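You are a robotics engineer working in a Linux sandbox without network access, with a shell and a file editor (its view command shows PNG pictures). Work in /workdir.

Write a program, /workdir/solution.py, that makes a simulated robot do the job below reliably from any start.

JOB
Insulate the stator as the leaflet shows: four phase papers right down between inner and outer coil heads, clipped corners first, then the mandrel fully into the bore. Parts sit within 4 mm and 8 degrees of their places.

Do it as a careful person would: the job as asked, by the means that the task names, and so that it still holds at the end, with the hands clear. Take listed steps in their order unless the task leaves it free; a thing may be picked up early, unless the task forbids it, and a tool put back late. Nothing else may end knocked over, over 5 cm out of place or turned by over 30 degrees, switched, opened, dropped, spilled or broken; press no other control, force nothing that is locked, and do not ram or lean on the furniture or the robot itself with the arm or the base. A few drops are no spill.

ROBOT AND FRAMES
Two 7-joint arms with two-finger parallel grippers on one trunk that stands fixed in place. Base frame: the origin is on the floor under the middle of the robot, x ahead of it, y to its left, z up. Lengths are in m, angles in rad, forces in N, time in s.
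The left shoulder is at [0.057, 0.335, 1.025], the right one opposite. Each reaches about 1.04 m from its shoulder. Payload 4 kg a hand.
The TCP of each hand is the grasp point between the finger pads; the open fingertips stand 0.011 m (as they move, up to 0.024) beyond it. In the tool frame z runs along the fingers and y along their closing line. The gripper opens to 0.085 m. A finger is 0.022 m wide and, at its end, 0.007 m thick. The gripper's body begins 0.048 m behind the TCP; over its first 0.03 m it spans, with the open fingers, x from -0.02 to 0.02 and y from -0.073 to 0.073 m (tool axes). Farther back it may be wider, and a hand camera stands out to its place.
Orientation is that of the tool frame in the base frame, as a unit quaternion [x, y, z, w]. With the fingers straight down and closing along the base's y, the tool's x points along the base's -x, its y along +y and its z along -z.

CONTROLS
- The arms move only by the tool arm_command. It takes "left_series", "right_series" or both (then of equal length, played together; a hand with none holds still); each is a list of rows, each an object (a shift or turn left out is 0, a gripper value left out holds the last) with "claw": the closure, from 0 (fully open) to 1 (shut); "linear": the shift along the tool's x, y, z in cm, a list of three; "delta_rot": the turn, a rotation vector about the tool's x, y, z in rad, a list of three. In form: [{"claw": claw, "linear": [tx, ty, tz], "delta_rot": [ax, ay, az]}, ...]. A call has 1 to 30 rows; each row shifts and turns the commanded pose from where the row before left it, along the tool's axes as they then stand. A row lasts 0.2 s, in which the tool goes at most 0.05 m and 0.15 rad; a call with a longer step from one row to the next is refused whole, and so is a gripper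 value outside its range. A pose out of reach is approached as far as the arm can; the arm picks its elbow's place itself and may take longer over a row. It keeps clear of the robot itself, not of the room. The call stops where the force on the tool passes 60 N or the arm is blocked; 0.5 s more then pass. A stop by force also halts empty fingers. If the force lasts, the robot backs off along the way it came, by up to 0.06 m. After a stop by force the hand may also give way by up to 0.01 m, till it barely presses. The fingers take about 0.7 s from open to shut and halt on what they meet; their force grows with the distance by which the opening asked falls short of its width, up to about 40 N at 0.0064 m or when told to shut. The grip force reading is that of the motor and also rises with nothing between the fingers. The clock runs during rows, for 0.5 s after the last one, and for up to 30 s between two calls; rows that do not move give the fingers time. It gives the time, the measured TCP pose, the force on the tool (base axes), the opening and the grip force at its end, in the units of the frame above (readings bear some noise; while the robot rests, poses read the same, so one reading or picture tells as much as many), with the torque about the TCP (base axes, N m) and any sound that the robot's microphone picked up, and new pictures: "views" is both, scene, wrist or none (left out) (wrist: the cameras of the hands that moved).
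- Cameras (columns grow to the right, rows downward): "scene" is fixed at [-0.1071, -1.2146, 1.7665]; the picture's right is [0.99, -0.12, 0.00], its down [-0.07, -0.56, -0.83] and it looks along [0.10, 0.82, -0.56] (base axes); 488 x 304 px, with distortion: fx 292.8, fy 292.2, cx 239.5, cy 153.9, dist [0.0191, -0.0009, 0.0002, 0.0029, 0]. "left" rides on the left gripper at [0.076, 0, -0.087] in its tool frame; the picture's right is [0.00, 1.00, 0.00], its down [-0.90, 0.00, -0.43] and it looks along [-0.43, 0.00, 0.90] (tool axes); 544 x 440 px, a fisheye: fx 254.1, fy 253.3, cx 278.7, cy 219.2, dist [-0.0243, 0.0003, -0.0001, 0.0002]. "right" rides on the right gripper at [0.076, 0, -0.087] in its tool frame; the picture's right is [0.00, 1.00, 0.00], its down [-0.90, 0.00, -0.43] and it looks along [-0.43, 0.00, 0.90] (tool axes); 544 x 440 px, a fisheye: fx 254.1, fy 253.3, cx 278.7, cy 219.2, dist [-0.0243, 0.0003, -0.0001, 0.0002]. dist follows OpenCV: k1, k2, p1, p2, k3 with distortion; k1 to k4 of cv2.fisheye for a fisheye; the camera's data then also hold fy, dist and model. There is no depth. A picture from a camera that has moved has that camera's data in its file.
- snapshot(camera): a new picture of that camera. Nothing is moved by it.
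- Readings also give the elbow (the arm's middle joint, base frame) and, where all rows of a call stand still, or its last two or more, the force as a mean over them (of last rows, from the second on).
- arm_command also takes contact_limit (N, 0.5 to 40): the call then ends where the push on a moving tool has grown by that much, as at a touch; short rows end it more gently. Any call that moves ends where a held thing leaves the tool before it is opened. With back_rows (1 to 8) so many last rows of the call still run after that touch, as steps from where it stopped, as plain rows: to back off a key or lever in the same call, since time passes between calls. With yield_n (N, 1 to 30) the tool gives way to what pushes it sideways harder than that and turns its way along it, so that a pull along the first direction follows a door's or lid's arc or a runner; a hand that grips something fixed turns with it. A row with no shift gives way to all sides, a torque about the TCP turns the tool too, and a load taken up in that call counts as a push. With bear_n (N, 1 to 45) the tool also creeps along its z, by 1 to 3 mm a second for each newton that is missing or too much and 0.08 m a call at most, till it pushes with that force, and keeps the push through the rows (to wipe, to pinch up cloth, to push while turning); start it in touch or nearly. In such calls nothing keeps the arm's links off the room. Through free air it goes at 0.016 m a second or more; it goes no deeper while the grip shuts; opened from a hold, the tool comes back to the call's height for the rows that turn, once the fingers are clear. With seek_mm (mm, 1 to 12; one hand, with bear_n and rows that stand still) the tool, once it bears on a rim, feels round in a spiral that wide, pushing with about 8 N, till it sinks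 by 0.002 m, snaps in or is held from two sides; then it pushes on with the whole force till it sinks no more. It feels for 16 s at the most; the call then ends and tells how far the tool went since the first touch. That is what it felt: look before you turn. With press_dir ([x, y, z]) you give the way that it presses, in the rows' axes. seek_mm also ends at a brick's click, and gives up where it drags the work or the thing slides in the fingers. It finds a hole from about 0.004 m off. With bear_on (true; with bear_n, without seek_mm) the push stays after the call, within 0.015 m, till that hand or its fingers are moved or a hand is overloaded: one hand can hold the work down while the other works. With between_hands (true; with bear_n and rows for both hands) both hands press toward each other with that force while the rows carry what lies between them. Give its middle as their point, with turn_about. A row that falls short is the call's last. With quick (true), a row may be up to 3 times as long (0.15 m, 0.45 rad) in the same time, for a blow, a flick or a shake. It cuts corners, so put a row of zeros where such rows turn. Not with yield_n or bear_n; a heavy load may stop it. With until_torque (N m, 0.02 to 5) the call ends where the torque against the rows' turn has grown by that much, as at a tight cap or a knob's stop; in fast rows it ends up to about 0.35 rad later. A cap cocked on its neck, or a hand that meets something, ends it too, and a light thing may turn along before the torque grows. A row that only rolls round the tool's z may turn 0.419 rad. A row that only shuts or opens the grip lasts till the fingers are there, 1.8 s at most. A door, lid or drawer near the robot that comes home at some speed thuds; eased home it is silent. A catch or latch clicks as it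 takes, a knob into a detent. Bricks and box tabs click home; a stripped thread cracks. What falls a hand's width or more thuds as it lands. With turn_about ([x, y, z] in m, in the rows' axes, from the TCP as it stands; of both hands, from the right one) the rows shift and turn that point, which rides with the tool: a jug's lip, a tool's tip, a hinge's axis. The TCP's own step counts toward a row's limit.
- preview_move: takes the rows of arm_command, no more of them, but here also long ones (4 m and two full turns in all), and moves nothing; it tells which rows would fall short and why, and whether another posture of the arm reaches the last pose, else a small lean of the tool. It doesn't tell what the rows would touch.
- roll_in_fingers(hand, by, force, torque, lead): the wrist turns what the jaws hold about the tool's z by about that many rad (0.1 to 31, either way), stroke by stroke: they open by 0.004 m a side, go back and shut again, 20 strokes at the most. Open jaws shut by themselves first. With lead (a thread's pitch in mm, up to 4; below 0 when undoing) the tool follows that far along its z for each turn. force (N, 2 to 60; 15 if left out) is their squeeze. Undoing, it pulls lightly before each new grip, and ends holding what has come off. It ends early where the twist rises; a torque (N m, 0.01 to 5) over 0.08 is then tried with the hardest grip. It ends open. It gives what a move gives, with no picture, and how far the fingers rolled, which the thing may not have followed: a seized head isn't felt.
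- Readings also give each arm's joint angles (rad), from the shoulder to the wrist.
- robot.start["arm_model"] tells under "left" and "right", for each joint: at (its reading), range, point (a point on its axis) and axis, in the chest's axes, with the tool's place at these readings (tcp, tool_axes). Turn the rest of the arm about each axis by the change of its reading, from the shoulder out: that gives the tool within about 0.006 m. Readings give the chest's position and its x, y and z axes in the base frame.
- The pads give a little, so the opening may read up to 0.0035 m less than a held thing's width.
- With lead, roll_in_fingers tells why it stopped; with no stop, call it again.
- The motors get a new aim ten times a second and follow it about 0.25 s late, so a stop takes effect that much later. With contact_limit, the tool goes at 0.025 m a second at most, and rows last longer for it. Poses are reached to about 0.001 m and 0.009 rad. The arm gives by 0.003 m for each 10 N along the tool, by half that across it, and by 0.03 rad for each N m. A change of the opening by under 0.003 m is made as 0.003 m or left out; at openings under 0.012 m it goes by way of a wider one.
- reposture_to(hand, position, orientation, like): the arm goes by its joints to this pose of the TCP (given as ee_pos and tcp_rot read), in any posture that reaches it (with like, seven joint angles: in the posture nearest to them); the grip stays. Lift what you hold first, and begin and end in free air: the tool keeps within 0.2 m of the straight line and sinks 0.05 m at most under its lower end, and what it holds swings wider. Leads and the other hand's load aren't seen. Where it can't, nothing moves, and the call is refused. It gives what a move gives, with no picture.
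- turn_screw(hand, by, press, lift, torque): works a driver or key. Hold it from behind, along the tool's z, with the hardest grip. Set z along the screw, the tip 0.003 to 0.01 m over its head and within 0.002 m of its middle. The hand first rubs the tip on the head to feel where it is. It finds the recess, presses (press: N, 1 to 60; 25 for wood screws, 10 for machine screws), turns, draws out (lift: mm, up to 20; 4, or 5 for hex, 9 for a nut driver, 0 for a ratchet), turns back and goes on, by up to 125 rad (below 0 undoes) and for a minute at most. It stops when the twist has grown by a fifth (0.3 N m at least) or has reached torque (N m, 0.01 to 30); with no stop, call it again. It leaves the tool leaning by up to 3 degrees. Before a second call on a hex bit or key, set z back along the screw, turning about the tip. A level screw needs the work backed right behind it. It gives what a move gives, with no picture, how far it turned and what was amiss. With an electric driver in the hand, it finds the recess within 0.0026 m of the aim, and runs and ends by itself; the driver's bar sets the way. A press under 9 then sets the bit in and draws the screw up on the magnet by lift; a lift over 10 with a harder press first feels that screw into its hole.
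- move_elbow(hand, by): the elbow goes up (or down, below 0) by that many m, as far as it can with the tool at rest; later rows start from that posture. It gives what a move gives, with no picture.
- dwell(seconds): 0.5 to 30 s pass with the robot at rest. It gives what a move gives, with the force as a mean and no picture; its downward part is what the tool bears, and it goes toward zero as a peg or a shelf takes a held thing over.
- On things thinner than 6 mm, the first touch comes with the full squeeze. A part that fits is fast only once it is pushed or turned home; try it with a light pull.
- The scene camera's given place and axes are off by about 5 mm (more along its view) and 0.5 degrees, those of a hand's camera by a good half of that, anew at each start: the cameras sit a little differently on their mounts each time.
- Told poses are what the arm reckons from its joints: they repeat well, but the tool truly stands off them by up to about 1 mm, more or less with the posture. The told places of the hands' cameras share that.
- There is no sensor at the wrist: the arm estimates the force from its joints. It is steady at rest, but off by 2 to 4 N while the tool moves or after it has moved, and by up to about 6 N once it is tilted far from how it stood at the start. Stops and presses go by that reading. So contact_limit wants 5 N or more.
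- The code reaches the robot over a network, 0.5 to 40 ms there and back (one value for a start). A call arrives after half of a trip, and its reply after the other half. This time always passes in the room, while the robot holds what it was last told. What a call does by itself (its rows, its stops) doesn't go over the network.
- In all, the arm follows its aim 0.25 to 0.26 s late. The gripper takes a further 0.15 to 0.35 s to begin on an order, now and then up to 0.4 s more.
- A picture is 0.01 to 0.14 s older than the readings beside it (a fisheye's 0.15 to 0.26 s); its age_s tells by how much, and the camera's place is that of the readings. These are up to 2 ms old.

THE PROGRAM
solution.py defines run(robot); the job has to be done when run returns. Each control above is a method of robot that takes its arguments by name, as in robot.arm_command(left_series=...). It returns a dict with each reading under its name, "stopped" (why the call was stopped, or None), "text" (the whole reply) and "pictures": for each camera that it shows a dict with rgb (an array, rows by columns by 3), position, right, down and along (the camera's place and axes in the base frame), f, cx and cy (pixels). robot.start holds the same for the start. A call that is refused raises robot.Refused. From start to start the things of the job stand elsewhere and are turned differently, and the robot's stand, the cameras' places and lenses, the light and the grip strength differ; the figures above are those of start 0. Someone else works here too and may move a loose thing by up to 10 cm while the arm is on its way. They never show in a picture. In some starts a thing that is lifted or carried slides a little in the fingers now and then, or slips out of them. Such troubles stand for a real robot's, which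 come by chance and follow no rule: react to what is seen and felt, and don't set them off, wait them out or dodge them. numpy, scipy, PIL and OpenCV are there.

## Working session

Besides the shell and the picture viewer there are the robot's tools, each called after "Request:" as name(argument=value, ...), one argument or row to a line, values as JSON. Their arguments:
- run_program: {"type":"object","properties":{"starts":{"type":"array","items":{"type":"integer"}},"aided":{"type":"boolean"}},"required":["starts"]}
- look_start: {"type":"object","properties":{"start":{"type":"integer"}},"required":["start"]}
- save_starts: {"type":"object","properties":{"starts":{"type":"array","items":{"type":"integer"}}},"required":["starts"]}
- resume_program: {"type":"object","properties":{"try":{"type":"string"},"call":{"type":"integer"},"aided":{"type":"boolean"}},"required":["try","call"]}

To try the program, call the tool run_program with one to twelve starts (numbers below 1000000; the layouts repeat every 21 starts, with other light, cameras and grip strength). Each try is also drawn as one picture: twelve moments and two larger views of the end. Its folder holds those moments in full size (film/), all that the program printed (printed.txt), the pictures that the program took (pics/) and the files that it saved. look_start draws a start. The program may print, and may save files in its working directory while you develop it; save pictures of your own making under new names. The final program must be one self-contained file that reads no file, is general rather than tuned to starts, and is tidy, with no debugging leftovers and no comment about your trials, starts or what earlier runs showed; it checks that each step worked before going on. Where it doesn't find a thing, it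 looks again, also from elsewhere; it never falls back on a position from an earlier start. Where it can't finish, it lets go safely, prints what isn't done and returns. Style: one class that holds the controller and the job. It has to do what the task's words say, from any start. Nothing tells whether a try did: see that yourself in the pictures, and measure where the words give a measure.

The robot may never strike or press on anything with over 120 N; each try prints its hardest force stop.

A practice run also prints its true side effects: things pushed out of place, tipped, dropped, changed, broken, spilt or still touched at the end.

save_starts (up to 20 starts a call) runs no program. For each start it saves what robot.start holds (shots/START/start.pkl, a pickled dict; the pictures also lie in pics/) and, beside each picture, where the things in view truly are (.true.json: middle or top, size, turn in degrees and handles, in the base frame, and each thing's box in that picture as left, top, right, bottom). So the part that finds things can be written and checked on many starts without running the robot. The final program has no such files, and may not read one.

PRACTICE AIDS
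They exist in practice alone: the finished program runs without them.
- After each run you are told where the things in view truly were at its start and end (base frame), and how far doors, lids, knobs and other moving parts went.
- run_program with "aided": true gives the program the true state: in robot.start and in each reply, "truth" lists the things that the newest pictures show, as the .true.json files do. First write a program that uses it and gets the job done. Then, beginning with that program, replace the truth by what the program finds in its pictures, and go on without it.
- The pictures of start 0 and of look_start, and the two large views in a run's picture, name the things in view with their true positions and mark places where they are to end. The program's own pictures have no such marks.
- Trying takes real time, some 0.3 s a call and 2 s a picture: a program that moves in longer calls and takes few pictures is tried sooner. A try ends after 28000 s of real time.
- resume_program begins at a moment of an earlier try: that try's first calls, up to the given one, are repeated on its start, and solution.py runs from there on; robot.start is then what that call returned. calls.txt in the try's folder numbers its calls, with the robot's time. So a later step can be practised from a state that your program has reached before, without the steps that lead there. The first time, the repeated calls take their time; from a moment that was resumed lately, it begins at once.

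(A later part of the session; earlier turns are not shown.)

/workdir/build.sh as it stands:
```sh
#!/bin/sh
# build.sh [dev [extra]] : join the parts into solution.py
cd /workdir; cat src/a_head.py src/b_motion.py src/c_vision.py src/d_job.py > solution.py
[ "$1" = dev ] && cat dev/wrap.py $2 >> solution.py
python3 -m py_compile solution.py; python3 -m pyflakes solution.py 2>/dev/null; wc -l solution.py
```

```bash
cd /workdir && cat src/d_job.py
```

```text
    # ---------------------------------------------------------------- searching

    def nearer_hand(self, point):
        return min(HANDS, key=lambda hand: norm(self.shoulder[hand][:2] - point[:2]))

    def overviews(self, hand, hint=None):
        """Pictures of the bench from ever new places, beginning with the hinted one."""
        across = self.homeward(hand, self.belief) + np.pi / 2
        places = [np.r_[self.belief[:2], BENCH] + self.polar(0.22, across + turn, 0)
                  for turn in (np.pi, 0, -np.pi / 2)]
        if hint is not None:
            places = [np.r_[hint[:2, 3], BENCH]] + sorted(places, key=lambda at: norm(at[:2] - hint[:2, 3]))
        for place in places:
            yield self.look_at(hand, place, 0.33)

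    def find_stator(self):
        """Find the stator, and with it first hints of where the holder and the mandrel stand."""
        def searching():
            views = [self.view_of(hand, self.robot.start["pictures"][hand]) for hand in HANDS]
            for hand in HANDS:
                self.park(hand)
            yield views
            for x, y in ((0.62, 0.1), (0.6, -0.3), (0.55, 0.5), (0.35, -0.7), (0.35, 0.7)):
                target = np.array([x, y, BENCH])
                yield [self.look_at(self.nearer_hand(target), target, 0.42)]

        for views in searching():
            score, stator = max((self.spot_stator(view, (0.5, 0), 0.8) for view in views), key=lambda s: s[0])
            if score < 0.3:
                continue
            self.belief[:2] = stator[:2, 3]
            for view in views:
                self.spot_papers(view)
            self.mandrel = next((pose for pose in map(self.spot_mandrel, views) if pose is not None), None)
            middle = stator if self.holder is None else (stator + self.holder) / 2
            if self.survey(self.nearer_hand(middle[:3, 3])):
                self.papers = []
                return
        raise RuntimeError("the stator was not found")

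    def survey(self, hand):
        """Look at the stator from three sides, which also calibrates this hand's camera."""
        sightings = []
        for turn in (-1.1, 0.0, 1.1):
            view = self.look_at(hand, np.r_[self.belief[:2], COIL_TOP], 0.21, turn)
            score, centre = self.spot_stator(view, self.belief, 0.14, 0.002)
            if score > 0.5:
                sightings.append((view, centre))
                if not self.grey:
                    self.belief[:2] = np.mean([centre[:2, 3] for _, centre in sightings], 0)
        if sightings and not self.grey:
            self.belief[2] = self.stator_yaw(sightings)
        views = [view for view, centre in sightings if self.measure_stator(view, centre)]
        if views:
            plate = self.placed(self.stator, self.stator_marks((inv(self.stator) @ views[0].eye)[:3, 3])[0][4])
            self.grey[hand] = np.median(self.sample(views[0].rgb, self.project(views[0], plate[None]))[0], 0)
        return views

    def prepare(self, hand, width):
        """Make a hand ready to grip: its camera calibrated, the other hand away, its fingers open."""
        if hand not in self.grey:
            self.survey(hand)
        self.use(hand)
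        self.open_to(hand, width)

    def both_views(self, hand):
        """Pictures of the stator from the working hand and from the watching one."""
        views = [self.look(side) for side in (hand, OTHER[hand])]
        for view in views:
            self.measure_stator(view)
        return views

    def inspections(self):
        """Ever more pictures of the stator's top: from where both hands stand, then slanting ones."""
        if not self.parked:
            yield self.both_views(self.active)
        views = []
        for turn in (0.6, -0.6, 0.0):
            views.append(self.look_at(self.active, np.r_[self.belief[:2], COIL_TOP], 0.21, turn, 0.75))
            self.measure_stator(views[-1])
            yield views

    def find_papers(self):
        """Find the papers that still stand in the holder; where none does, the places where others may lie."""
        views = []
        for view in self.overviews(self.active, self.holder):
            self.spot_papers(view)
            if len(self.papers) >= len(self.todo) - 1:
                return
            views.append(view)
        if not self.papers:
            sightings = [sighting for view in views for sighting in self.spot_strays(view, self.belief, 0.45)]
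            for _, place in sorted(sightings, key=lambda sighting: -sighting[0]):
                if all(norm(place - other) > 0.04 for other in self.strays):
                    self.strays.append(place)

    def find_stray(self):
        """Look from two sides at each place where a paper may lie; give the first paper's pose, or None."""
        while self.strays:
            hand = min(self.grey, key=lambda hand: norm(self.shoulder[hand] - self.strays[0]))
            views = [self.look_at(hand, self.strays[0], 0.19, turn, 0.5) for turn in (-1.0, 1.0)]
            sightings = [sighting for view in views for sighting in self.spot_strays(view, self.strays[0], 0.05)[:1]]
            if sightings:
                if self.holder is not None:
                    self.holder = self.match_holder(views, self.holder)
                score, self.strays[0] = max(sightings, key=lambda sighting: sighting[0])
                paper = self.match_stray(views, self.strays[0])
                if paper is not None:
                    return paper
                if score > 0.8:
                    self.nudge(self.lying(self.strays[0], 0))
                    return None
            self.strays.pop(0)
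        return None

    def find_mandrel(self):
        for view in self.overviews(self.active, self.mandrel):
            mandrel = self.spot_mandrel(view)
            if mandrel is not None:
                self.mandrel = mandrel
                return
        raise RuntimeError("the mandrel was not found")

    # ---------------------------------------------------------------- the papers

    def paper_grip(self, side, lean, along):
        """The tool's pose in a paper's frame: a leaning pinch of its upper edge, so far along to one side."""
        before = min(FINGER_WIDTH * np.cos(lean), PINCH_DEPTH / np.tan(lean))
        after = min(PINCH_DEPTH * np.tan(lean), (PAPER_SPAN - along) * PAPER_RADIUS)
        angle = side * (along + (after - before) / 2 / PAPER_RADIUS)
        heading = angle + side * np.pi / 2
        radius = PAPER_RADIUS - (before + after) ** 2 / (16 * PAPER_RADIUS)
        corner = self.polar(radius, angle, PAPER_HEIGHT - PINCH_DEPTH) + self.polar((before - after) / 2, heading, 0)
        return self.frame(corner) @ self.fingers_down(heading, lean) @ self.frame((FINGER_WIDTH / 2, 0, -FINGER_TIP))

    def grip_choices(self):
        """Each hand with each grip, and a cost that favours a good view along the paper into the gap."""
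        for hand, side, lean, along in itertools.product(HANDS, (1, -1), range(5, 51, 5), (20, 10, 0)):
            cost = ((lean - 18) / 20) ** 2 + abs(10 - along) / 12 + 2 * (hand != self.active)
            yield cost, hand, self.paper_grip(side, np.radians(lean), np.radians(along))

    def plan_paper(self, gap):
        """Choose the hand, paper and grip for this gap so that the other gaps can be served too."""
        gaps = ([gap] + [other for other in self.todo if other in GAPS and other != gap])[:len(self.papers)]
        choices = list(self.grip_choices())
        pick = np.array([[cost + self.strain(hand, paper @ grip, 0.04)
                          + (self.crowding(paper @ grip) if self.surround(paper) < COIL_TOP else 0)
                          for cost, hand, grip in choices] for paper in self.papers])
        place = np.array([[self.strain(hand, self.seat(name) @ grip, 0.035) for _, hand, grip in choices]
                          for name in gaps])
        costs = pick[:, None] + place[None]
        best = costs.min(2)
        order = min(itertools.permutations(range(len(self.papers)), len(gaps)),
                    key=lambda papers: best[papers, range(len(gaps))].sum())
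        if best[order[0], 0] >= 100:
            raise RuntimeError(f"no paper can be brought to the {gap} gap")
        _, hand, grip = choices[costs[order[0], 0].argmin()]
        return hand, order[0], grip

    def holds_paper(self, hand):
        return self.holds(hand, 0.0004, 0.006)

    def pinch(self, hand, paper, grip):
        """Lower the open fingers over a paper, as deep as they go, and shut them; tell whether they hold it."""
        tool = self.clear_of(self.surround(paper), paper @ grip)
        if self.settle(hand, self.raised(paper @ grip, PINCH_DEPTH + 0.003)):
            if not self.move(hand, tool, 0.004, contact_limit=7):
                self.lift(hand, 0.002)
            if self.fingertip_height(self.pose(hand)) < paper[2, 3] + PAPER_HEIGHT - 0.007:
                self.open_to(hand, 0)
                if self.holds_paper(hand):
                    self.taken_at = self.pose(hand)
                    return True
        self.let_go(hand, PINCH_WIDTH)
        return False

    def take_paper(self, gap):
        """Pinch a standing paper for this gap; give the hand and its grip, or None."""
        hand, index, grip = self.plan_paper(gap)
        expected = self.papers.pop(index)
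        self.prepare(hand, PINCH_WIDTH)
        if self.fly(hand, self.raised(expected @ grip, 0.04)):
            paper = self.match_standing(self.look(hand), expected)
            if paper is not None and self.pinch(hand, paper, grip):
                return hand, inv(paper) @ self.taken_at
        return None

    def rim_grips(self):
        """Ways to hold a paper by its faces: a frame on its rim (z inward, y off the face) and the tool in it."""
        inset = SCOOP_DEPTH / 2
        spots = [(end * (PAPER_SPAN - inset / PAPER_RADIUS), z, end * np.pi / 2)
                 for end in (1, -1) for z in (0.008, 0.02, 0.034)]
        spots += [(angle, z, spin) for angle in (-0.3, 0, 0.3)
                  for z, spin in ((inset, 0), (PAPER_HEIGHT - inset, np.pi))]
        for (angle, z, spin), slant, roll in itertools.product(spots, (-0.7, -0.35, 0, 0.35, 0.7), (0, np.pi)):
            face = self.upright(*self.polar(PAPER_RADIUS, angle, z), angle) @ self.frame(turn=(spin, 0, 0))
            yield (face @ self.upright(0, 0, -inset, np.pi / 2),
                   self.frame((0, 0, SCOOP_DEPTH), (0, slant, 0))
                   @ self.upright(np.sign(slant) * FINGER_WIDTH / 2, 0, -FINGER_TIP, roll))

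    def serving_cost(self, hand, grip, gap):
        """How awkward it is to lower a paper into the gap with this grip; huge where it cannot be done."""
        if grip[2, 2] > -0.6 or self.fingertip_height(grip) < 0.014:
            return 100.0
        return self.strain(hand, self.seat(gap) @ grip, 0.035) + 2 * (grip[2, 0] < 0)

    def scoop_grips(self, gap):
        """Each hand with each grip on the rim, and what it costs to serve the gap with it or to grip again."""
        return [(min(self.serving_cost(hand, rim @ hold, gap), REGRIP_COST), hand, rim, hold)
                for hand in HANDS for rim, hold in self.rim_grips()]

    def scoop(self, rim, hold, tip):
        """A cost and the tool poses between which a finger slides under a rim and tips the paper so far, or None."""
        upper = np.sign(rim[2, 1])
        tipping, hinge = self.frame(turn=(upper * tip, 0, 0)), self.frame(0.025 * UP)
        on_pad = self.frame((0, upper * PINCH_WIDTH / 2, 0)) @ hold
        _, across, inward = (rim @ tipping)[:3, :3].T
        start = self.frame(self.polar(-0.005 * upper, np.arctan2(across[1], across[0]), 0)) @ rim @ tipping @ on_pad
        if start[2, 2] > -0.5:
            return None
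        short = max((-0.001 - self.headroom(start)) / max(-inward[2], 0.1), SCOOP_DEPTH - 0.012 / max(tip, 0.1), 0)
        start = self.frame(-short * inward) @ start
        end = rim @ hinge @ tipping @ inv(hinge) @ on_pad
        end = self.raised(end, np.clip(-0.001 - self.headroom(end), 0, 0.004))
        if short > SCOOP_DEPTH - 0.003 or min(map(self.headroom, (start, end, start @ inv(hinge)))) < -0.0015:
            return None
        wedge = ((np.arcsin(-inward[2]) - 0.85) / 0.1) ** 2
        return (tip / 0.4) ** 2 + (2 + wedge) * short / SCOOP_DEPTH + abs(hold[0, 2]), start, end

    def plan_scoop(self, paper, grips, tips):
        """The cheapest way to take up a fallen paper: its cost, the hand, the grip and the scoop's poses."""
        plans = [(100.0, None, None, None, None)]
        for (grip_cost, hand, rim, hold), tip in itertools.product(grips, tips):
            if scoop := self.scoop(paper @ rim, hold, tip):
                cost, start, end = scoop
                plans.append((grip_cost + cost + self.strain(hand, start, 0.05), hand, rim @ hold, start, end))
        return min(plans, key=lambda plan: plan[0])

    def nudge(self, paper):
        """Push a paper that no finger can get under toward more room."""
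        middle = (paper @ PAPER_MIDDLE)[:3, 3]
        low, high = np.percentile(self.placed(paper, self.paper_pieces())[..., 2], (0, 95))
        plans = []
        for way in self.polar(1.0, np.radians(np.arange(0, 360, 20)), 0):
            ahead = middle + np.outer((0.025, 0.045, 0.065, 0.085), way)
            blocked = 60 * np.sum(self.relief(ahead, 0.02) > low + 0.004) + 4 * way @ self.stator[:3, 0]
            for hand, turn, lean in itertools.product(HANDS, (-0.8, 0, 0.8), (0.1, 0.45, 0.8)):
                tool = self.fingers_down(self.homeward(hand, middle) + turn, lean) @ self.frame(-FINGER_TIP * UP)
                path = [self.frame(middle + along * way) @ tool for along in np.linspace(-0.042, 0.018, 7)]
                path = [self.raised(at, -min(self.headroom(at, 0) for at in path)) for at in path]
                if self.fingertip_height(path[0]) < high - 0.002:
                    plans.append((blocked + lean + sum(self.strain(hand, at, 0.05) for at in path[::6]), hand, path))
        cost, hand, path = min(plans, key=lambda plan: plan[0], default=(np.inf, None, None))
        if cost > 150:
            raise RuntimeError("a fallen paper cannot be taken up")
        self.prepare(hand, 0)
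        if self.fly(hand, self.raised(path[0], 0.015)):
            self.move(hand, path[0], 0.003, contact_limit=8)
            self.move(hand, path[-1], 0.004, contact_limit=8)
        self.strays[0] = self.placed(self.pose(hand), FINGER_TIP * UP) + 0.4 * (path[-1] - path[0])[:3, 3]
        self.lift(hand, 0.04)

    def lay_down(self, hand, grip, gap):
        """Lay the held paper on the open bench, hollow side up and turned so that it can be taken with a better grip."""
        grips = [choice for choice in self.scoop_grips(gap) if choice[0] < REGRIP_COST and abs(choice[2][2, 2]) < 0.5]
        places = [place for place in self.placed(self.stator, [(-0.17, y, BENCH) for y in (-0.14, -0.07, 0, 0.07)])
                  if self.relief(place[None], 0.035) == BENCH and all(norm(place - other) > 0.07 for other in self.strays)]
        turns = np.radians(np.arange(0, 360, 20))
        plans = []
        for heading, lean, roll, place in itertools.product(turns, (0.5, 0.8), turns, places):
            tool = self.fingers_down(heading, lean) @ self.frame(turn=roll * UP)
            paper = tool @ inv(grip)
            if paper[2, 0] < -0.45:
                lowest = self.placed(paper, self.paper_pieces())[..., 2].min()
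                tool = self.upright(*(place - (paper @ PAPER_MIDDLE)[:3, 3])[:2], BENCH + 0.005 - lowest) @ tool
                lack = max(0.003 - self.headroom(tool), 0)
                again = self.plan_scoop(self.lying(place, np.arctan2(paper[1, 2], paper[0, 2])), grips, [0.45])[0]
                plans.append((again + self.strain(hand, tool, 0.05) + 10 * paper[2, 0] + (lack / 0.005) ** 2,
                              place, self.raised(tool, lack)))
        if not plans:
            raise RuntimeError("there is no room to lay a paper down")
        _, place, tool = min(plans, key=lambda plan: plan[0])
        self.use(hand)
        arrived = self.fly(hand, tool, pace=0.03)
        self.open_to(hand, PINCH_WIDTH)
        self.move(hand, self.aim[hand] @ self.frame(-0.03 * UP), 0.005)
        self.strays = [place] + self.strays if arrived else []

    def take_stray(self, gap):
        """Take up a fallen paper by its faces; give the hand and a grip that serves the gap, or None."""
        paper = self.find_stray()
        if paper is None:
            return None
        _, hand, grip, start, end = self.plan_scoop(paper, self.scoop_grips(gap), np.arange(0, 1.25, 0.11))
        if hand is None:
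            self.nudge(paper)
            return None
        self.prepare(hand, PINCH_WIDTH)
        before = start @ self.frame(-0.025 * UP)
        if self.fly(hand, before) and self.settle(hand, before):
            self.move(hand, start, 0.003, contact_limit=8)
            self.move(hand, end, 0.002, contact_limit=12)
            self.open_to(hand, 0)
            self.taken_at = self.pose(hand)
            self.lift(hand, 0.02, 0.005)
        if not self.holds_paper(hand):
            self.let_go(hand, PINCH_WIDTH)
            return None
        self.strays.pop(0)
        if self.serving_cost(hand, grip, gap) < REGRIP_COST:
            return hand, grip
        self.lay_down(hand, grip, gap)
        return None

    def regard_held_paper(self, hand, grip):
        """Measure the paper, which may have slid in the fingers; give the true grip and the arm's drift."""
        views = self.both_views(hand)
        tool = self.frame(views[0].drift) @ views[0].tool
        paper = tool @ inv(grip)
        x, y, z = self.placed(grip, (0, 0, 0.017))
        pivot = paper @ self.upright(0, 0, z, np.arctan2(y, x))
        fit = max((self.match(views, PAPER_MIX, self.paper_pieces(), self.raised(paper, -slide), pivot,
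                              (0.0007, 0.0015, 0.004, 0.08, 0.015, 0.08), (3, 2, 1))
                   for slide in (0, 0.008, 0.016)), key=lambda fit: fit.likeness)
        return (inv(fit.pose) @ tool if fit.likeness > 0.7 else grip), views[0].drift

    def insert_paper(self, hand, grip, gap):
        """Carry the held paper to its gap, lower it in and let go; lay it down if it does not go in as it is held."""
        hover = COIL_TOP - CORE_TOP + 0.01
        self.lift(hand, 0.03, 0.006)
        if self.holds_paper(hand):
            self.fly(hand, self.within_reach(hand, self.raised(self.seat(gap) @ grip, hover + 0.015)), pace=0.03)
        if self.holds_paper(hand):
            self.watch(OTHER[hand])
        for aside in (0, 0, 0.0015, -0.0015, 0.003, -0.003):
            for _ in range(3):
                if not self.holds_paper(hand):
                    self.open_to(hand, PINCH_WIDTH)
                    self.strays = []
                    return
                grip, drift = self.regard_held_paper(hand, grip)
                goal = self.frame(-drift) @ self.seat(gap) @ self.frame((aside, 0, 0)) @ grip
                off = self.pose(hand)[:2, 3] - goal[:2, 3]
                if grip[2, 2] > -0.45 or self.fingertip_height(grip) < 0.007:
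                    return self.lay_down(hand, grip, gap)
                self.settle(hand, self.within_reach(hand, self.raised(goal, hover)))
                if norm(off) < 0.002:
                    break
            deepest = self.clear_of(COIL_TOP, goal)
            self.move(hand, deepest, 0.002, contact_limit=6)
            if self.pose(hand)[2, 3] < max(goal[2, 3] + 0.013, deepest[2, 3] + 0.002):
                self.let_go(hand, 0.013)
                self.strays = []
                return
            self.move(hand, self.raised(goal, hover), 0.005)
        self.lay_down(hand, grip, gap)

    def inspect_gap(self, gap):
        """Look until the gap's paper is seen right down; one that stands off its place is the next to be taken."""
        for views in self.inspections():
            paper = self.match_in_gap(views, gap)
            if paper is not None and self.apart(paper @ PAPER_MIDDLE, self.seat(gap) @ PAPER_MIDDLE)[0] < 0.0028:
                return True
        self.papers = [] if paper is None else [paper]
        return False

    def insulate(self, gap):
        for _ in range(15):
            if not self.papers and not self.strays:
                self.find_papers()
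                if not self.papers and not self.strays:
                    raise RuntimeError("no paper was found")
            standing = bool(self.papers)
            taken = self.take_paper(gap) if standing else self.take_stray(gap)
            if taken:
                self.insert_paper(*taken, gap)
            if (taken or standing) and self.inspect_gap(gap):
                self.todo.remove(gap)
                return
        raise RuntimeError(f"no paper could be put into the {gap} gap")

    # ---------------------------------------------------------------- the mandrel

    def plan_mandrel(self):
        """Choose the hand and the tool poses, in the mandrel's frame, at its place and at the bore."""
        plans = []
        for hand, lean in itertools.product(HANDS, np.radians(np.arange(0, 46, 5))):
            grips = [self.frame(0.091 * UP) @ self.fingers_down(heading, lean)
                     for heading in np.radians(np.arange(0, 360, 10))]
            pick = [self.strain(hand, self.mandrel @ grip, 0.07) + self.crowding(self.mandrel @ grip, 0, False)
                    + 0.1 * abs(self.posture(hand, self.mandrel @ grip)[2]) for grip in grips]
            place = [self.strain(hand, self.bore @ grip, 0.08) + 0.1 * abs(self.posture(hand, self.bore @ grip)[2])
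                     for grip in grips]
            plans.append((min(pick) + min(place) + 2 * lean, hand, grips[np.argmin(pick)], grips[np.argmin(place)]))
        cost, *plan = min(plans, key=lambda plan: plan[0])
        if cost >= 100:
            raise RuntimeError("the mandrel is out of reach")
        return plan

    def holds_mandrel(self, hand):
        return self.holds(hand, 0.036, 0.048)

    def take_mandrel(self):
        """Grip the mandrel by its knob; give the hand and the grip with which it goes into the bore, or None."""
        self.find_mandrel()
        hand, pick, place = self.plan_mandrel()
        self.prepare(hand, 0.085)
        if self.fly(hand, self.raised(self.mandrel @ pick, 0.055)):
            mandrel = self.match_mandrel([self.look(hand)], self.mandrel, (0.004, 0.004, 0, 0, 0, 0))
            if mandrel is not None and self.apart(mandrel, self.mandrel)[0] < 0.015:
                self.settle(hand, self.raised(mandrel @ pick, 0.04))
                if self.move(hand, mandrel @ pick, 0.005, contact_limit=10):
                    self.open_to(hand, 0)
                    if self.holds_mandrel(hand):
                        self.taken_at = self.pose(hand)
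                        return hand, place
                self.let_go(hand, 0.085)
        return None

    def insert_mandrel(self, hand, grip):
        """Lower the held mandrel into the bore until its collar rests, unless it is lost on the way."""
        hover = CORE_TOP + PAPER_HEIGHT + 0.01 - MANDREL_SEAT
        self.lift(hand, 0.02, 0.007)
        if self.holds_mandrel(hand):
            self.fly(hand, self.raised(self.bore @ grip, hover), level=0.995, pace=0.025)
        for aside in ((0, 0), (0, 0), (0.002, 0), (-0.002, 0), (0, 0.002), (0, -0.002)):
            if not self.holds_mandrel(hand):
                self.open_to(hand, 0.085)
                return
            view = self.look(hand)
            held = self.match_mandrel([view], view.tool @ inv(grip), (0.003, 0.0005, 0.003, 0.005, 0.015, 0), view.tool)
            if held is not None:
                grip = inv(held) @ view.tool
            goal = self.frame((*aside, 0)) @ self.bore @ grip
            self.settle(hand, self.raised(goal, hover - 0.005))
            self.move(hand, self.raised(goal, -0.006), 0.004, contact_limit=14)
            if self.pose(hand)[2, 3] - goal[2, 3] < 0.007:
                self.let_go(hand, 0.06)
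                return
            self.move(hand, self.raised(goal, hover), 0.01)
        raise RuntimeError("the mandrel does not go into the bore")

    def inspect_bore(self):
        """Look until the mandrel is seen fully in the bore."""
        for views in self.inspections():
            mandrel = self.match_mandrel(views, self.bore, (0.0005, 0.0005, 0.01, 0, 0, 0))
            if mandrel is not None and mandrel[2, 3] < MANDREL_SEAT + 0.002:
                return True
        return False

    def fit_mandrel(self):
        for _ in range(6):
            taken = self.take_mandrel()
            if taken:
                self.insert_mandrel(*taken)
                if self.inspect_bore():
                    self.todo.remove("mandrel")
                    return
        raise RuntimeError("the mandrel could not be put into the bore")

    # ---------------------------------------------------------------- the job

    def put_back(self, hand):
        """Set what the hand still holds down where it was taken."""
        if self.holds(hand, 0.0004, 0.08):
            self.fly(hand, self.raised(self.taken_at, 0.035), level=0.995, pace=0.025)
            self.move(hand, self.taken_at, 0.003, contact_limit=7)
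            self.let_go(hand, self.state[hand + "_width"] + 0.02)

    def run(self):
        try:
            self.find_stator()
            for gap in GAPS:
                self.insulate(gap)
            self.fit_mandrel()
        except (RuntimeError, self.robot.Refused) as trouble:
            print(f"Stopped: {trouble}. Not done: {', '.join(self.todo)}.")
        if self.active:
            self.use(self.active)
            self.put_back(self.active)
            self.park(self.active)


def run(robot):
    StatorJob(robot).run()
```

```bash
cd /workdir && cat dev/wrap.py dev/x_stray.py dev/ev.py dev/ed.py dev/show.py dev/x_res.py; cat dev/lib.py; ls runs | tail -20
```

```text
# ======================= development wrapper (not part of the final program) =======================
import pickle, traceback
np.set_printoptions(suppress=True, linewidth=200, precision=4, legacy="1.25")


LOG = open('log.txt', 'w')


class Recorder:
    def __init__(s, robot):
        s._r = robot; s.start = robot.start; s.Refused = robot.Refused; s.log = [('start', {}, s.pack(robot.start))]; s.truth = robot.start.get('truth', [])
    def pack(s, r):
        r = dict(r); r['pictures'] = {k: dict(p, rgb=cv2.imencode('.jpg', p['rgb'], [cv2.IMWRITE_JPEG_QUALITY, 97, cv2.IMWRITE_JPEG_SAMPLING_FACTOR, 0x111111])[1].tobytes()) for k, p in r.get('pictures', {}).items() if k != 'scene'}
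        return r
    def __getattr__(s, name):
        def call(**kw):
            r = getattr(s._r, name)(**kw); s.log.append((name, kw, s.pack(r))); s.truth = r.get('truth', s.truth)
            return r
        return call


class Dev(StatorJob):
    count = 0
    def say(s, *a): print('%3d %6.1f' % (len(s.robot.log) - 1, s.state['time_s']), *a, file=LOG, flush=True)
    def play(s, hand, path, **o):
        ok = super().play(hand, path, **o); here = s.pose(hand)
        if not ok or o or len(path) > 8:
            s.say('play', hand, len(path), o or '', 'ok' if ok else 'NOT', path[-1][:3, 3].round(3), 'err', ((here - path[-1])[:3, 3] * 1000).round(1), round(s.apart(here, path[-1])[1], 3), s.state[hand + '_ft_force'], s.state[hand + '_width'],
                  np.round(s.posture(hand, path[-1]), 2), np.round(s.state[hand + '_joint angles'], 1), (s.state['stopped'] or '')[:150])
        return ok
    def open_to(s, hand, w):
        super().open_to(hand, w)
        if w == 0: s.say('shut', s.state[hand + '_width'], s.state[hand + '_grasp_force'], s.state[hand + '_ft_force'], s.state['stopped'] or '')
    def measure_stator(s, view, *a):
        ok = super().measure_stator(view, *a)
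        s.say('stator', 'ok' if ok else 'BAD', s.belief[:2], round(np.degrees(s.belief[2]), 2), 'cam', (s.belief[3:].reshape(2, 6)[HANDS.index(view.hand)] * 1000).round(1), 'drift', (view.drift * 1000).round(1))
        return ok
    def spot(s, view, mask, height, template, *a, **k):
        r = super().spot(view, mask, height, template, *a, **k)
        s.say('spot', template.__name__, [(round(float(a), 2), b[:2, 3].round(3).tolist()) for a, b in r if a > 0.3])
        return r
    def match(s, views, mix, pieces, pose, pivot, spread, *a):
        f = super().match(views, mix, pieces, pose, pivot, spread, *a)
        if getattr(s, 'quiet', False): s.last.append(f.likeness); return f
        name, mid = {PAPER_MIX: ('curved', (0.0467, 0, 0.018)), WOOD_MIX: ('holder', (0, 0, 0.752)), CREAM_MIX: ('mandrel', (0, 0, 0.0535))}[mix]
        c = s.placed(f.pose, mid); d = inv(pivot) @ f.pose @ inv(pose) @ pivot
        T = sorted((t for t in s.robot.truth if name in t['name']), key=lambda t: norm(c - t['centre']))
        yaw = np.degrees(np.arctan2(f.pose[1, 0], f.pose[0, 0]))
        if f.likeness > 0.55 or pose[2, 3] > 0.76 or name == 'mandrel': s.say('match', name, c, 'yaw %.1f tilt %.1f' % (yaw, np.degrees(np.arccos(min(1, f.pose[2, 2])))), 'c %d l %.2f' % (f.contrast, f.likeness), 'moved', (d[:3, 3] * 1000).round(1), np.degrees(s.turn_of(d)).round(1),
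              *(('TRUE-est', ((T[0]['centre'] - c) * 1000).round(1), T[0]['yaw'], T[0]['tilt']) if T else ()))
        s.fits += [(v.call, s.project(v, s.placed(f.pose, pieces)).astype(np.float32)) for v in views if f.likeness > 0.5]
        return f
    def inspect_gap(s, gap):
        r = super().inspect_gap(gap); s.say('INSPECT' if r else 'NOTE inspect failed', gap); return r
    def inspect_bore(s):
        r = super().inspect_bore(); s.say('INSPECT' if r else 'NOTE inspect failed', 'bore'); return r
    def view_of(s, hand, p):
        v = super().view_of(hand, p); v.call = (len(s.robot.log) - 1, hand); return v
    def plan_paper(s, gap):
        r = super().plan_paper(gap); g = r[2]
        s.say('PLAN', gap, r[0], r[1], 'lean %.0f at %.0f' % (np.degrees(np.arccos(-g[2, 2])), np.degrees(np.arctan2(g[1, 3], g[0, 3]))))
        return r
    def plan_scoop(s, paper, grips, tips):
        r = super().plan_scoop(paper, grips, tips); g = r[2]
        if len(tips) > 1:
            s.say('NOTE stray', (paper @ PAPER_MIDDLE)[:3, 3], 'up', paper[2, :3].round(2), 'yaw %.0f' % np.degrees(np.arctan2(paper[1, 2], paper[0, 2])))
            s.cases = getattr(s, 'cases', []) + [(paper, s.holder, s.mandrel, s.belief.copy(), 'left')]
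            if r[1]: s.say('NOTE scoop %.1f' % r[0], r[1], 'tip', (s.placed(g, (0, 0, FINGER_TIP)) * 1000).round(), 'dir', g[:3, 2].round(1), 'serve %.0f' % s.serving_cost(r[1], g, 'left'), 'z', r[3][:3, 2].round(1), 'push', ((r[4] - r[3])[:3, 3] * 1000).round())
        return r
    def regard_held_paper(s, hand, grip):
        g, d = super().regard_held_paper(hand, grip); e = (inv(g) @ PAPER_MIDDLE - inv(grip) @ PAPER_MIDDLE)[:3, 3]
        if norm(e) > 0.003: s.say('NOTE grip off', (1000 * e).round(), 'lean %.0f tip %.1f' % (np.degrees(np.arccos(-g[2, 2])), 1000 * s.fingertip_height(g)))
        return g, d
    def nudge(s, paper):
        super().nudge(paper); s.say('NOTE nudged to', s.strays[0])

    def lay_down(s, *a):
        super().lay_down(*a); s.say('NOTE laid', s.strays[:1])
    def match_stray(s, views, place):
        s.quiet = True; s.last = []; r = super().match_stray(views, place); s.quiet = False
        s.say('stray fit', place, np.round(s.last[-4:], 2))
        if r is not None:
            c = (r @ PAPER_MIDDLE)[:3, 3]; T = sorted((t for t in s.robot.truth if 'curved' in t['name']), key=lambda t: norm(c - t['centre']))
            if T: s.say('   TRUE-est', ((T[0]['centre'] - c) * 1000).round(1), T[0]['tilt'])
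            s.fits += [(v.call, s.project(v, s.placed(r, s.paper_pieces())).astype(np.float32)) for v in views]
        return r
    def plan_mandrel(s):
        r = super().plan_mandrel(); s.say('PLAN mandrel', r[0], 'lean %.0f' % np.degrees(np.arccos(-r[1][2, 2]))); return r


def verdict(job, rec):
    T = {}
    for t in rec.truth: T.setdefault(t['name'], []).append(t)
    P = [t for t in rec.truth if 'curved' in t['name']]; out = []
    near = np.round(job.belief[:2], 2) - job.belief[:2]; shift = np.r_[near * (norm(near) < 0.003), 0]
    for gap in GAPS:
        c = job.placed(job.seat(gap), (0.0467, 0, 0.018)) + shift
        out.append(round(1000 * min([norm(c - t['centre']) for t in P] + [0.099]), 1))
    M = [t for t in rec.truth if 'mandrel' in t['name']]
    return 'ERR %s %s' % (out, round(1000 * norm(np.r_[job.belief[:2], 0.8695] + shift - M[0]['centre']), 1) if M else '?')


def run(robot):
    rec = Recorder(robot); job = Dev(rec); job.fits = []
    try:
        job.run()
    except Exception:
        print(traceback.format_exc())
    print(verdict(job, rec), 'todo', job.todo, 'time', job.state['time_s'], 'calls', len(rec.log))
    pickle.dump(dict(log=rec.log, fits=job.fits, belief=job.belief, cases=getattr(job, 'cases', [])), open('record.pkl', 'wb'))

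def run(robot):
    rec = Recorder(robot); job = s = Dev(rec); job.fits = []
    rng = np.random.default_rng(int(abs(robot.start['pictures']['left']['rgb'].astype(float).sum())) + SEED); out = []
    try:
        s.find_stator()
        for gap in list(GAPS)[:3]: s.insulate(gap)
        if not s.papers: s.find_papers()
        for k in range(COUNT):
            taken = None
            for _ in range(3):
                if k: s.papers = [s.seat('left')]
                elif not s.papers: s.find_papers()
                taken = s.take_paper('left')
                if taken: break
            hand, grip = taken; s.lift(hand, 0.04)
            slot = s.holder @ s.frame((rng.choice(HOLDER_SLOTS) + 0.048, 0, 0)); share = rng.uniform(0.05, 0.75)
            at = (1 - share) * slot[:2, 3] + share * (s.seat('left') @ PAPER_MIDDLE)[:2, 3]
            tools = [s.upright(*at, 0.935, a) @ inv(PAPER_MIDDLE) @ grip for a in rng.uniform(0, 7, 30)]
            tool = next((t for t in tools if s.strain(hand, t) < 3), tools[0])
            s.fly(hand, tool); s.say('NOTE ---- DROP', k, at)
            s.state = rec.arm_command(**{hand + '_series': [dict(claw=0.9, linear=rng.normal(0, 0.4, 3).tolist(), delta_rot=rng.normal(0, 0.03, 3).tolist())] * 5}); s.aim[hand] = s.pose(hand)
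            s.papers = []; s.strays = []; t0 = s.state['time_s']
            if 'left' not in s.todo: s.todo.insert(0, 'left')
            try: s.insulate('left')
            except RuntimeError as e: out.append('FAIL ' + str(e)); break
            out.append('ok %ds %s' % (s.state['time_s'] - t0, verdict(s, rec).split()[4][:-1])); s.say('NOTE', out[-1])
    except Exception:
        print(traceback.format_exc()[-400:])
    print(out)
    pickle.dump(dict(log=rec.log, fits=job.fits, belief=job.belief, cases=getattr(job, 'cases', [])), open('record.pkl', 'wb'))
"""ev.py runs... : the unusual events of tries"""
import sys,re,glob
for d in sorted(sum((glob.glob(f'/workdir/runs/{a}*') for a in sys.argv[1:]),[])):
    print('==',d.split('/')[-1],open(d+'/printed.txt').read().strip()[-400:])
    try: L=open(d+'/log.txt').read().splitlines()
    except OSError: continue
    print('   plans:',' | '.join(l.split('PLAN ')[1] for l in L if 'PLAN' in l))
    for l in L:
        if ('NOT' in l and not re.search(r"contact_limit.*err \[ *\S+ +\S+ +[0-6]\.\d*\s*\].*force on the tool changed",l)) or 'BAD' in l or 'NOTE' in l: print('  ',l[:330])
A,B,C,D=('/workdir/src/%s.py'%n for n in ('a_head','b_motion','c_vision','d_job')); W='/workdir/dev/wrap.py'
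def sub(path, old, new):
    s=open(path).read(); assert s.count(old)==1,(path,old,s.count(old)); open(path,'w').write(s.replace(old,new))
def method(path, name, new):
    """replace one method (up to the next def / section line) by new text"""
    import re
    s=open(path).read(); i=s.index('    def %s('%name)
    m=re.search(r'\n(    def |    @|    # -----|\n\ndef )',s[i:]); k=i+m.start()+1 if m else len(s)
    if m and m.group(1).startswith('\n'): new=new.rstrip('\n')+'\n'
    elif new: new=new.rstrip('\n')+'\n\n'
    open(path,'w').write(s[:i]+new+s[k:])
"""show.py scale cols [crop=x0,y0,x1,y1] [nofit] run call call run call ..."""
exec(open('/workdir/dev/lib.py').read())
ims=[];crop=None;fits=True
for a in sys.argv[3:]:
    if a.startswith('crop='): crop=list(map(int,a[5:].split(',')))
    elif a=='nofit': fits=False
    elif a.isdigit(): ims.append(R.shown(int(a),float(sys.argv[1]),crop,fits))
    else: R=Rec(a)
sheet(ims,int(sys.argv[2]))

def resumed(robot, belief):
    st = robot.start
    if 'chest position' not in st or 'left_ee_pos' not in st: st = dict(robot.dwell(seconds=0.5), truth=st.get('truth', []))
    st = dict(st); st.setdefault('arm_model', {h: {'point': [0, np.array([0.057, 0.335 * k, 0])]} for h, k in (('left', 1), ('right', -1))}); st.setdefault('pictures', {})
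    rec = Recorder(robot); rec.start = st; s = Dev(rec); s.fits = []
    s.belief[:len(belief)] = belief; s.grey = {h: 128 for h in HANDS}; s.parked = {'right'}; s.active = 'left'
    return rec, s

def true_paper(s, hand, p):
    s.look(hand)
    T = min((t for t in s.robot.truth if 'curved' in t['name']), key=lambda t: norm(np.array(t['centre']) - p))
    return np.array(T['centre']), T['yaw'], T['tilt'], T['foot_top_z']
import sys,pickle,time,types,glob,re
exec(''.join(open(f'/workdir/src/{n}.py').read() for n in ('a_head','b_motion','c_vision','d_job')))
np.set_printoptions(suppress=True,linewidth=200,precision=4,legacy='1.25')
def unpack(r):
    r=dict(r); r['pictures']={k:dict(p,rgb=cv2.imdecode(np.frombuffer(p['rgb'],np.uint8),1)) for k,p in r['pictures'].items()}; return r
class Rec:
    def __init__(s,name):
        s.dir=glob.glob(f'/workdir/runs/{name}')[0] if not name.startswith('/') else name
        d=pickle.load(open(s.dir+'/record.pkl','rb')); s.log=d['log']; s.fits=d['fits']
        s.job=StatorJob(types.SimpleNamespace(start=unpack(s.log[0][2]))); s.job.belief=d['belief']
        s.shots=[i for i,l in enumerate(s.log) if l[0]=='snapshot']
    def view(s,call,hand=None):
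        r=unpack(s.log[call][2]); hand=hand or s.log[call][1]['camera']; s.job.state=s.log[max(call-1,0)][2]
        v=s.job.view_of(hand,r['pictures'][hand]); v.truth=r.get('truth',[]); v.raw=r['pictures'][hand]['rgb']; v.call=call; return v
    def shown(s,call,sc=1,crop=None,fits=True):
        v=s.view(call); return outline(v,[q for (c,h),q in s.fits if c==call and fits],sc,crop,'%s:%d'%(s.dir.split('/')[-1],call))
def outline(v,polys,sc=1,crop=None,text=''):
    im=cv2.resize(v.raw[...,::-1],None,fx=sc,fy=sc,interpolation=cv2.INTER_CUBIC)
    for P in polys:
        m=np.zeros(im.shape[:2],np.uint8)
        for q in P: cv2.fillConvexPoly(m,cv2.convexHull(np.round(((q+.5)*sc-.5)*16).astype(np.int32)),255,8,4)
        cv2.drawContours(im,cv2.findContours(m,cv2.RETR_LIST,cv2.CHAIN_APPROX_NONE)[0],-1,(0,255,0),1)
    if crop: im=im[int(crop[1]*sc):int(crop[3]*sc),int(crop[0]*sc):int(crop[2]*sc)].copy()
    cv2.putText(im,text,(4,14),0,0.45,(0,255,255),1); return im
def sheet(ims,cols,out='/workdir/pics/a.png'):
    H=max(i.shape[0] for i in ims);W=max(i.shape[1] for i in ims)
    ims=[np.pad(i,((0,H-i.shape[0]),(0,W-i.shape[1]),(0,0))) for i in ims]
    while len(ims)%cols: ims.append(np.zeros_like(ims[0]))
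    cv2.imwrite(out,np.vstack([np.hstack(ims[i:i+cols]) for i in range(0,len(ims),cols)]))
021_start44
021_start45
021_start46
021_start47
021_start48
021_start49
021_start50
021_start51
021_start52
021_start53
021_start54
021_start55
022_start48
022_start50
023_start0
024_start0
025_start0
026_start0
026_start1
026_start2
```

View /workdir/start0/pics/000_scene.png

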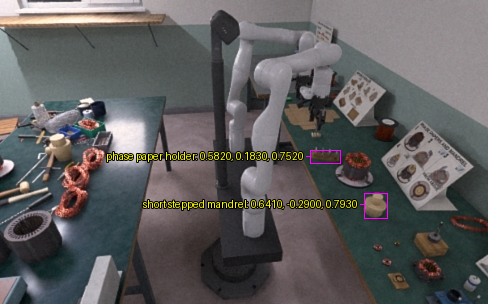

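```bash
cd /workdir && ./build.sh
```

```text
1227 solution.py
```

Request:
run_program(
  starts=[100,101],
)

```text
start 100: the program ran to its end; ended at 308 s after 180 calls; force stops 0; side effects: none; picture: runs/027_start100/film.png
truly, at the start (base frame, m): curved phase paper middle [0.572, -0.006, 0.77], turned 20.0 degrees; curved phase paper middle [0.61, 0.007, 0.77], turned 20.0 degrees; curved phase paper middle [0.648, 0.021, 0.77], turned 20.0 degrees; curved phase paper middle [0.685, 0.034, 0.77], turned 20.0 degrees; short stepped mandrel middle [0.717, -0.361, 0.793], turned -119.0 degrees; phase paper holder middle [0.627, 0.013, 0.752], turned 20.0 degrees; cream terminal board middle [0.66, 0.33, 0.751], turned -10.0 degrees
truly, at the end (base frame, m): curved phase paper middle [0.517, -0.025, 0.744], turned -75.0 degrees; curved phase paper middle [0.673, -0.119, 0.864], turned 179.0 degrees; curved phase paper middle [0.721, -0.073, 0.864], turned 91.0 degrees; curved phase paper middle [0.768, -0.118, 0.864], turned 2.0 degrees; short stepped mandrel middle [0.72, -0.12, 0.869], turned -97.0 degrees; brown spares mailer right front ear middle [0.566, 0.52, 0.741], turned to -0.0 degrees (shut 90.0, open 0.0)
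truly, parts that move: brown spares mailer right front ear turns from 90 (shut) to 0 (open) degrees: -0 at the start, -0 to -0 on the way, -0 at the end; brown spares mailer right inner wall turns from 90 (shut) to 0 (open) degrees: 0 at the start, 0 to 0 on the way, 0 at the end; brown spares mailer right wall top turns from 90 (shut) to 0 (open) degrees: 0 at the start, 0 to 0 on the way, 0 at the end

start 101: the program ran to its end; ended at 250 s after 138 calls; force stops 0; side effects: none; picture: runs/027_start101/film.png
truly, at the start (base frame, m): curved phase paper middle [0.538, 0.272, 0.77], turned -8.0 degrees; curved phase paper middle [0.577, 0.266, 0.77], turned -8.0 degrees; curved phase paper middle [0.617, 0.261, 0.77], turned -8.0 degrees; curved phase paper middle [0.657, 0.255, 0.77], turned -8.0 degrees; short stepped mandrel middle [0.627, -0.09, 0.793], turned -80.0 degrees; phase paper holder middle [0.596, 0.264, 0.752], turned -8.0 degrees; cream terminal board middle [0.66, 0.53, 0.751], turned -10.0 degrees
truly, at the end (base frame, m): curved phase paper middle [0.721, 0.033, 0.864], turned -90.0 degrees; curved phase paper middle [0.673, 0.081, 0.864], turned 180.0 degrees; curved phase paper middle [0.721, 0.127, 0.864], turned 90.0 degrees; curved phase paper middle [0.767, 0.079, 0.864], turned 1.0 degrees; short stepped mandrel middle [0.72, 0.08, 0.869], turned -60.0 degrees; preload washer middle [0.61, -0.54, 0.759], turned -90.0 degrees; ball bearing middle [0.61, -0.46, 0.744], turned -90.0 degrees; ball bearing middle [0.61, -0.39, 0.744], turned -90.0 degrees; washer rest middle [0.61, -0.54, 0.749], turned -90.0 degrees
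truly, parts that move: brown spares mailer right inner wall turns from 90 (shut) to 0 (open) degrees: 0 at the start, 0 to 0 on the way, 0 at the end; brown spares mailer right wall top turns from 90 (shut) to 0 (open) degrees: 0 at the start, 0 to 0 on the way, 0 at the end; brown spares mailer right outer wall turns from 90 (shut) to 0 (open) degrees: -0 at the start, -0 to -0 on the way, -0 at the end
```

```bash
cd /workdir && cat runs/027_start100/printed.txt; ls runs/027_start100 runs/027_start100/pics | head -80; cut -c1-150 runs/027_start100/calls.txt | sed -n 1,110p
```

```text
runs/027_start100:
calls.txt
film
film.png
pics
printed.txt
solution.py

runs/027_start100/pics:
000_left.json
000_left.png
000_right.json
000_right.png
000_scene.json
000_scene.png
010_right.json
010_right.png
014_right.json
014_right.png
017_right.json
017_right.png
021_right.json
021_right.png
027_left.json
027_left.png
030_left.json
030_left.png
034_left.json
034_left.png
039_left.json
039_left.png
049_left.json
049_left.png
053_left.json
053_left.png
056_left.json
056_left.png
060_left.json
060_left.png
065_left.json
065_left.png
076_left.json
076_left.png
078_right.json
078_right.png
085_left.json
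085_left.png
087_right.json
087_right.png
094_right.json
094_right.png
103_right.json
103_right.png
107_right.json
107_right.png
110_right.json
110_right.png
114_right.json
114_right.png
118_right.json
118_right.png
128_right.json
128_right.png
133_right.json
133_right.png
143_right.json
143_right.png
145_left.json
145_left.png
153_right.json
153_right.png
155_left.json
155_left.png
162_right.json
162_right.png
172_right.json
172_right.png
174_left.json
174_left.png
182_right.json
1 6.6 s arm_command
2 8.3 s arm_command
3 14.8 s arm_command
4 16.5 s arm_command
5 22.1 s arm_command
6 23.1 s dwell
7 23.1 s snapshot
8 26.7 s arm_command
9 27.7 s dwell
10 27.7 s snapshot
11 31.3 s arm_command
12 32.3 s dwell
13 32.4 s snapshot
14 35.6 s arm_command
15 36.6 s dwell
16 36.6 s snapshot
17 41.2 s arm_command
18 45.6 s arm_command
19 46.6 s dwell
20 46.6 s snapshot
21 49.2 s arm_command
22 50.2 s dwell
23 50.2 s snapshot
24 52.8 s arm_command
25 53.8 s dwell
26 53.8 s snapshot
27 55.6 s arm_command
28 60.0 s arm_command
29 61.0 s dwell
30 61.0 s snapshot
31 62.4 s arm_command
32 64.3 s arm_command
33 65.8 s arm_command
34 67.5 s arm_command
35 68.8 s arm_command
36 73.0 s arm_command
37 74.0 s dwell
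38 74.0 s snapshot
39 77.9 s arm_command
40 78.9 s dwell
41 78.9 s snapshot
42 81.6 s arm_command
43 82.6 s dwell
44 82.6 s snapshot
45 85.2 s arm_command
46 86.2 s dwell
47 86.2 s snapshot
48 88.1 s arm_command
49 91.6 s arm_command
50 92.6 s dwell
51 92.6 s snapshot
52 94.0 s arm_command
53 95.7 s arm_command
54 97.2 s arm_command
55 99.0 s arm_command
56 103.2 s arm_command
57 107.8 s arm_command
58 108.8 s dwell
59 108.8 s snapshot
60 109.8 s dwell
61 109.9 s snapshot
62 112.4 s arm_command
63 115.3 s arm_command
64 116.6 s arm_command
65 118.1 s arm_command
66 119.2 s dwell
67 119.2 s snapshot
68 120.2 s dwell
69 120.2 s snapshot
70 125.6 s arm_command
71 127.3 s arm_command
72 131.6 s arm_command
73 132.6 s dwell
74 132.7 s snapshot
75 134.0 s arm_command
76 135.7 s arm_command
77 137.2 s arm_command
78 139.0 s arm_command
79 140.7 s arm_command
80 144.4 s arm_command
81 145.5 s dwell
82 145.5 s snapshot
83 149.3 s arm_command
84 150.3 s dwell
85 150.4 s snapshot
86 153.0 s arm_command
87 154.1 s dwell
88 154.1 s snapshot
89 156.4 s arm_command
90 157.4 s dwell
91 157.5 s snapshot
92 159.3 s arm_command
93 164.0 s arm_command
94 165.0 s dwell
95 165.0 s snapshot
96 166.4 s arm_command
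97 168.1 s arm_command
98 169.4 s arm_command
99 170.9 s arm_command
100 172.3 s arm_command
101 175.8 s arm_command
102 176.8 s dwell
103 176.9 s snapshot
104 177.9 s arm_command
105 184.2 s arm_command
106 185.3 s dwell
107 185.3 s snapshot
108 186.7 s arm_command
109 188.6 s arm_command
110 189.9 s arm_command
```

View /workdir/runs/027_start100/film.png

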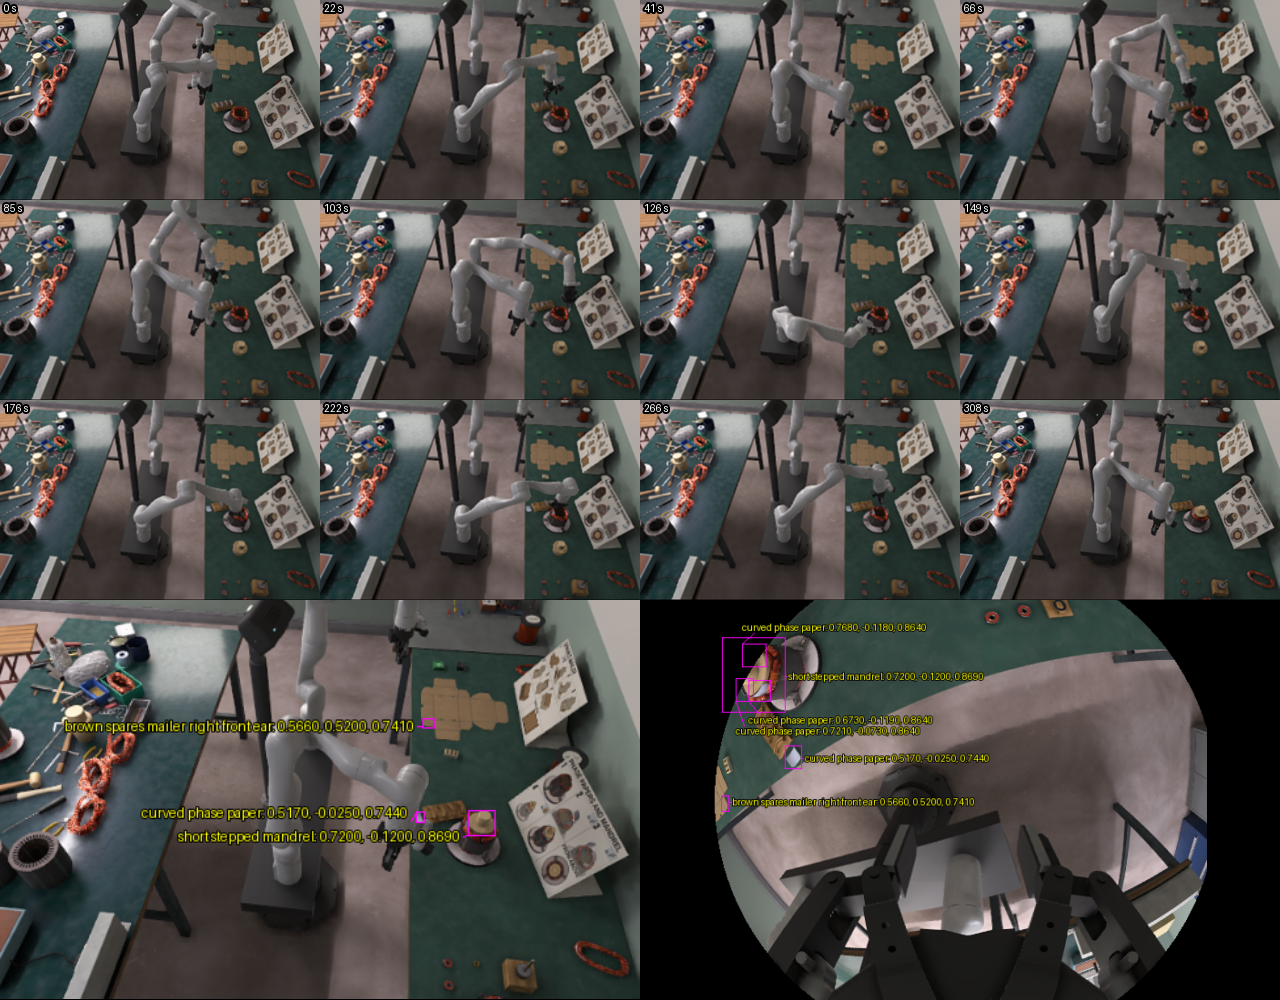

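```bash
cd /workdir && ./build.sh dev
```

```text
1339 solution.py
```

Request:
run_program(
  starts=[100],
  aided=true,
)

```text
start 100: the program ran to its end; ended at 297 s after 168 calls; force stops 0; side effects: none; picture: runs/028_start100/film.png
truly, at the start (base frame, m): curved phase paper middle [0.572, -0.006, 0.77], turned 20.0 degrees; curved phase paper middle [0.61, 0.007, 0.77], turned 20.0 degrees; curved phase paper middle [0.648, 0.021, 0.77], turned 20.0 degrees; curved phase paper middle [0.685, 0.034, 0.77], turned 20.0 degrees; short stepped mandrel middle [0.717, -0.361, 0.793], turned -119.0 degrees; phase paper holder middle [0.627, 0.013, 0.752], turned 20.0 degrees; cream terminal board middle [0.66, 0.33, 0.751], turned -10.0 degrees
truly, at the end (base frame, m): curved phase paper middle [0.72, -0.167, 0.864], turned -90.0 degrees; curved phase paper middle [0.673, -0.119, 0.864], turned -180.0 degrees; curved phase paper middle [0.721, -0.073, 0.864], turned 90.0 degrees; curved phase paper middle [0.768, -0.119, 0.864], turned 0.0 degrees; short stepped mandrel middle [0.719, -0.12, 0.869], turned -96.0 degrees; brown spares mailer right front ear middle [0.566, 0.52, 0.741], turned to -0.0 degrees (shut 90.0, open 0.0)
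truly, parts that move: brown spares mailer right front ear turns from 90 (shut) to 0 (open) degrees: -0 at the start, -0 to -0 on the way, -0 at the end; brown spares mailer right inner wall turns from 90 (shut) to 0 (open) degrees: 0 at the start, 0 to 0 on the way, 0 at the end; brown spares mailer right wall top turns from 90 (shut) to 0 (open) degrees: 0 at the start, 0 to 0 on the way, 0 at the end
ERR [1.6, 0.3, 1.1, 1.1] 1.1 todo [] time 296.6 calls 169
```

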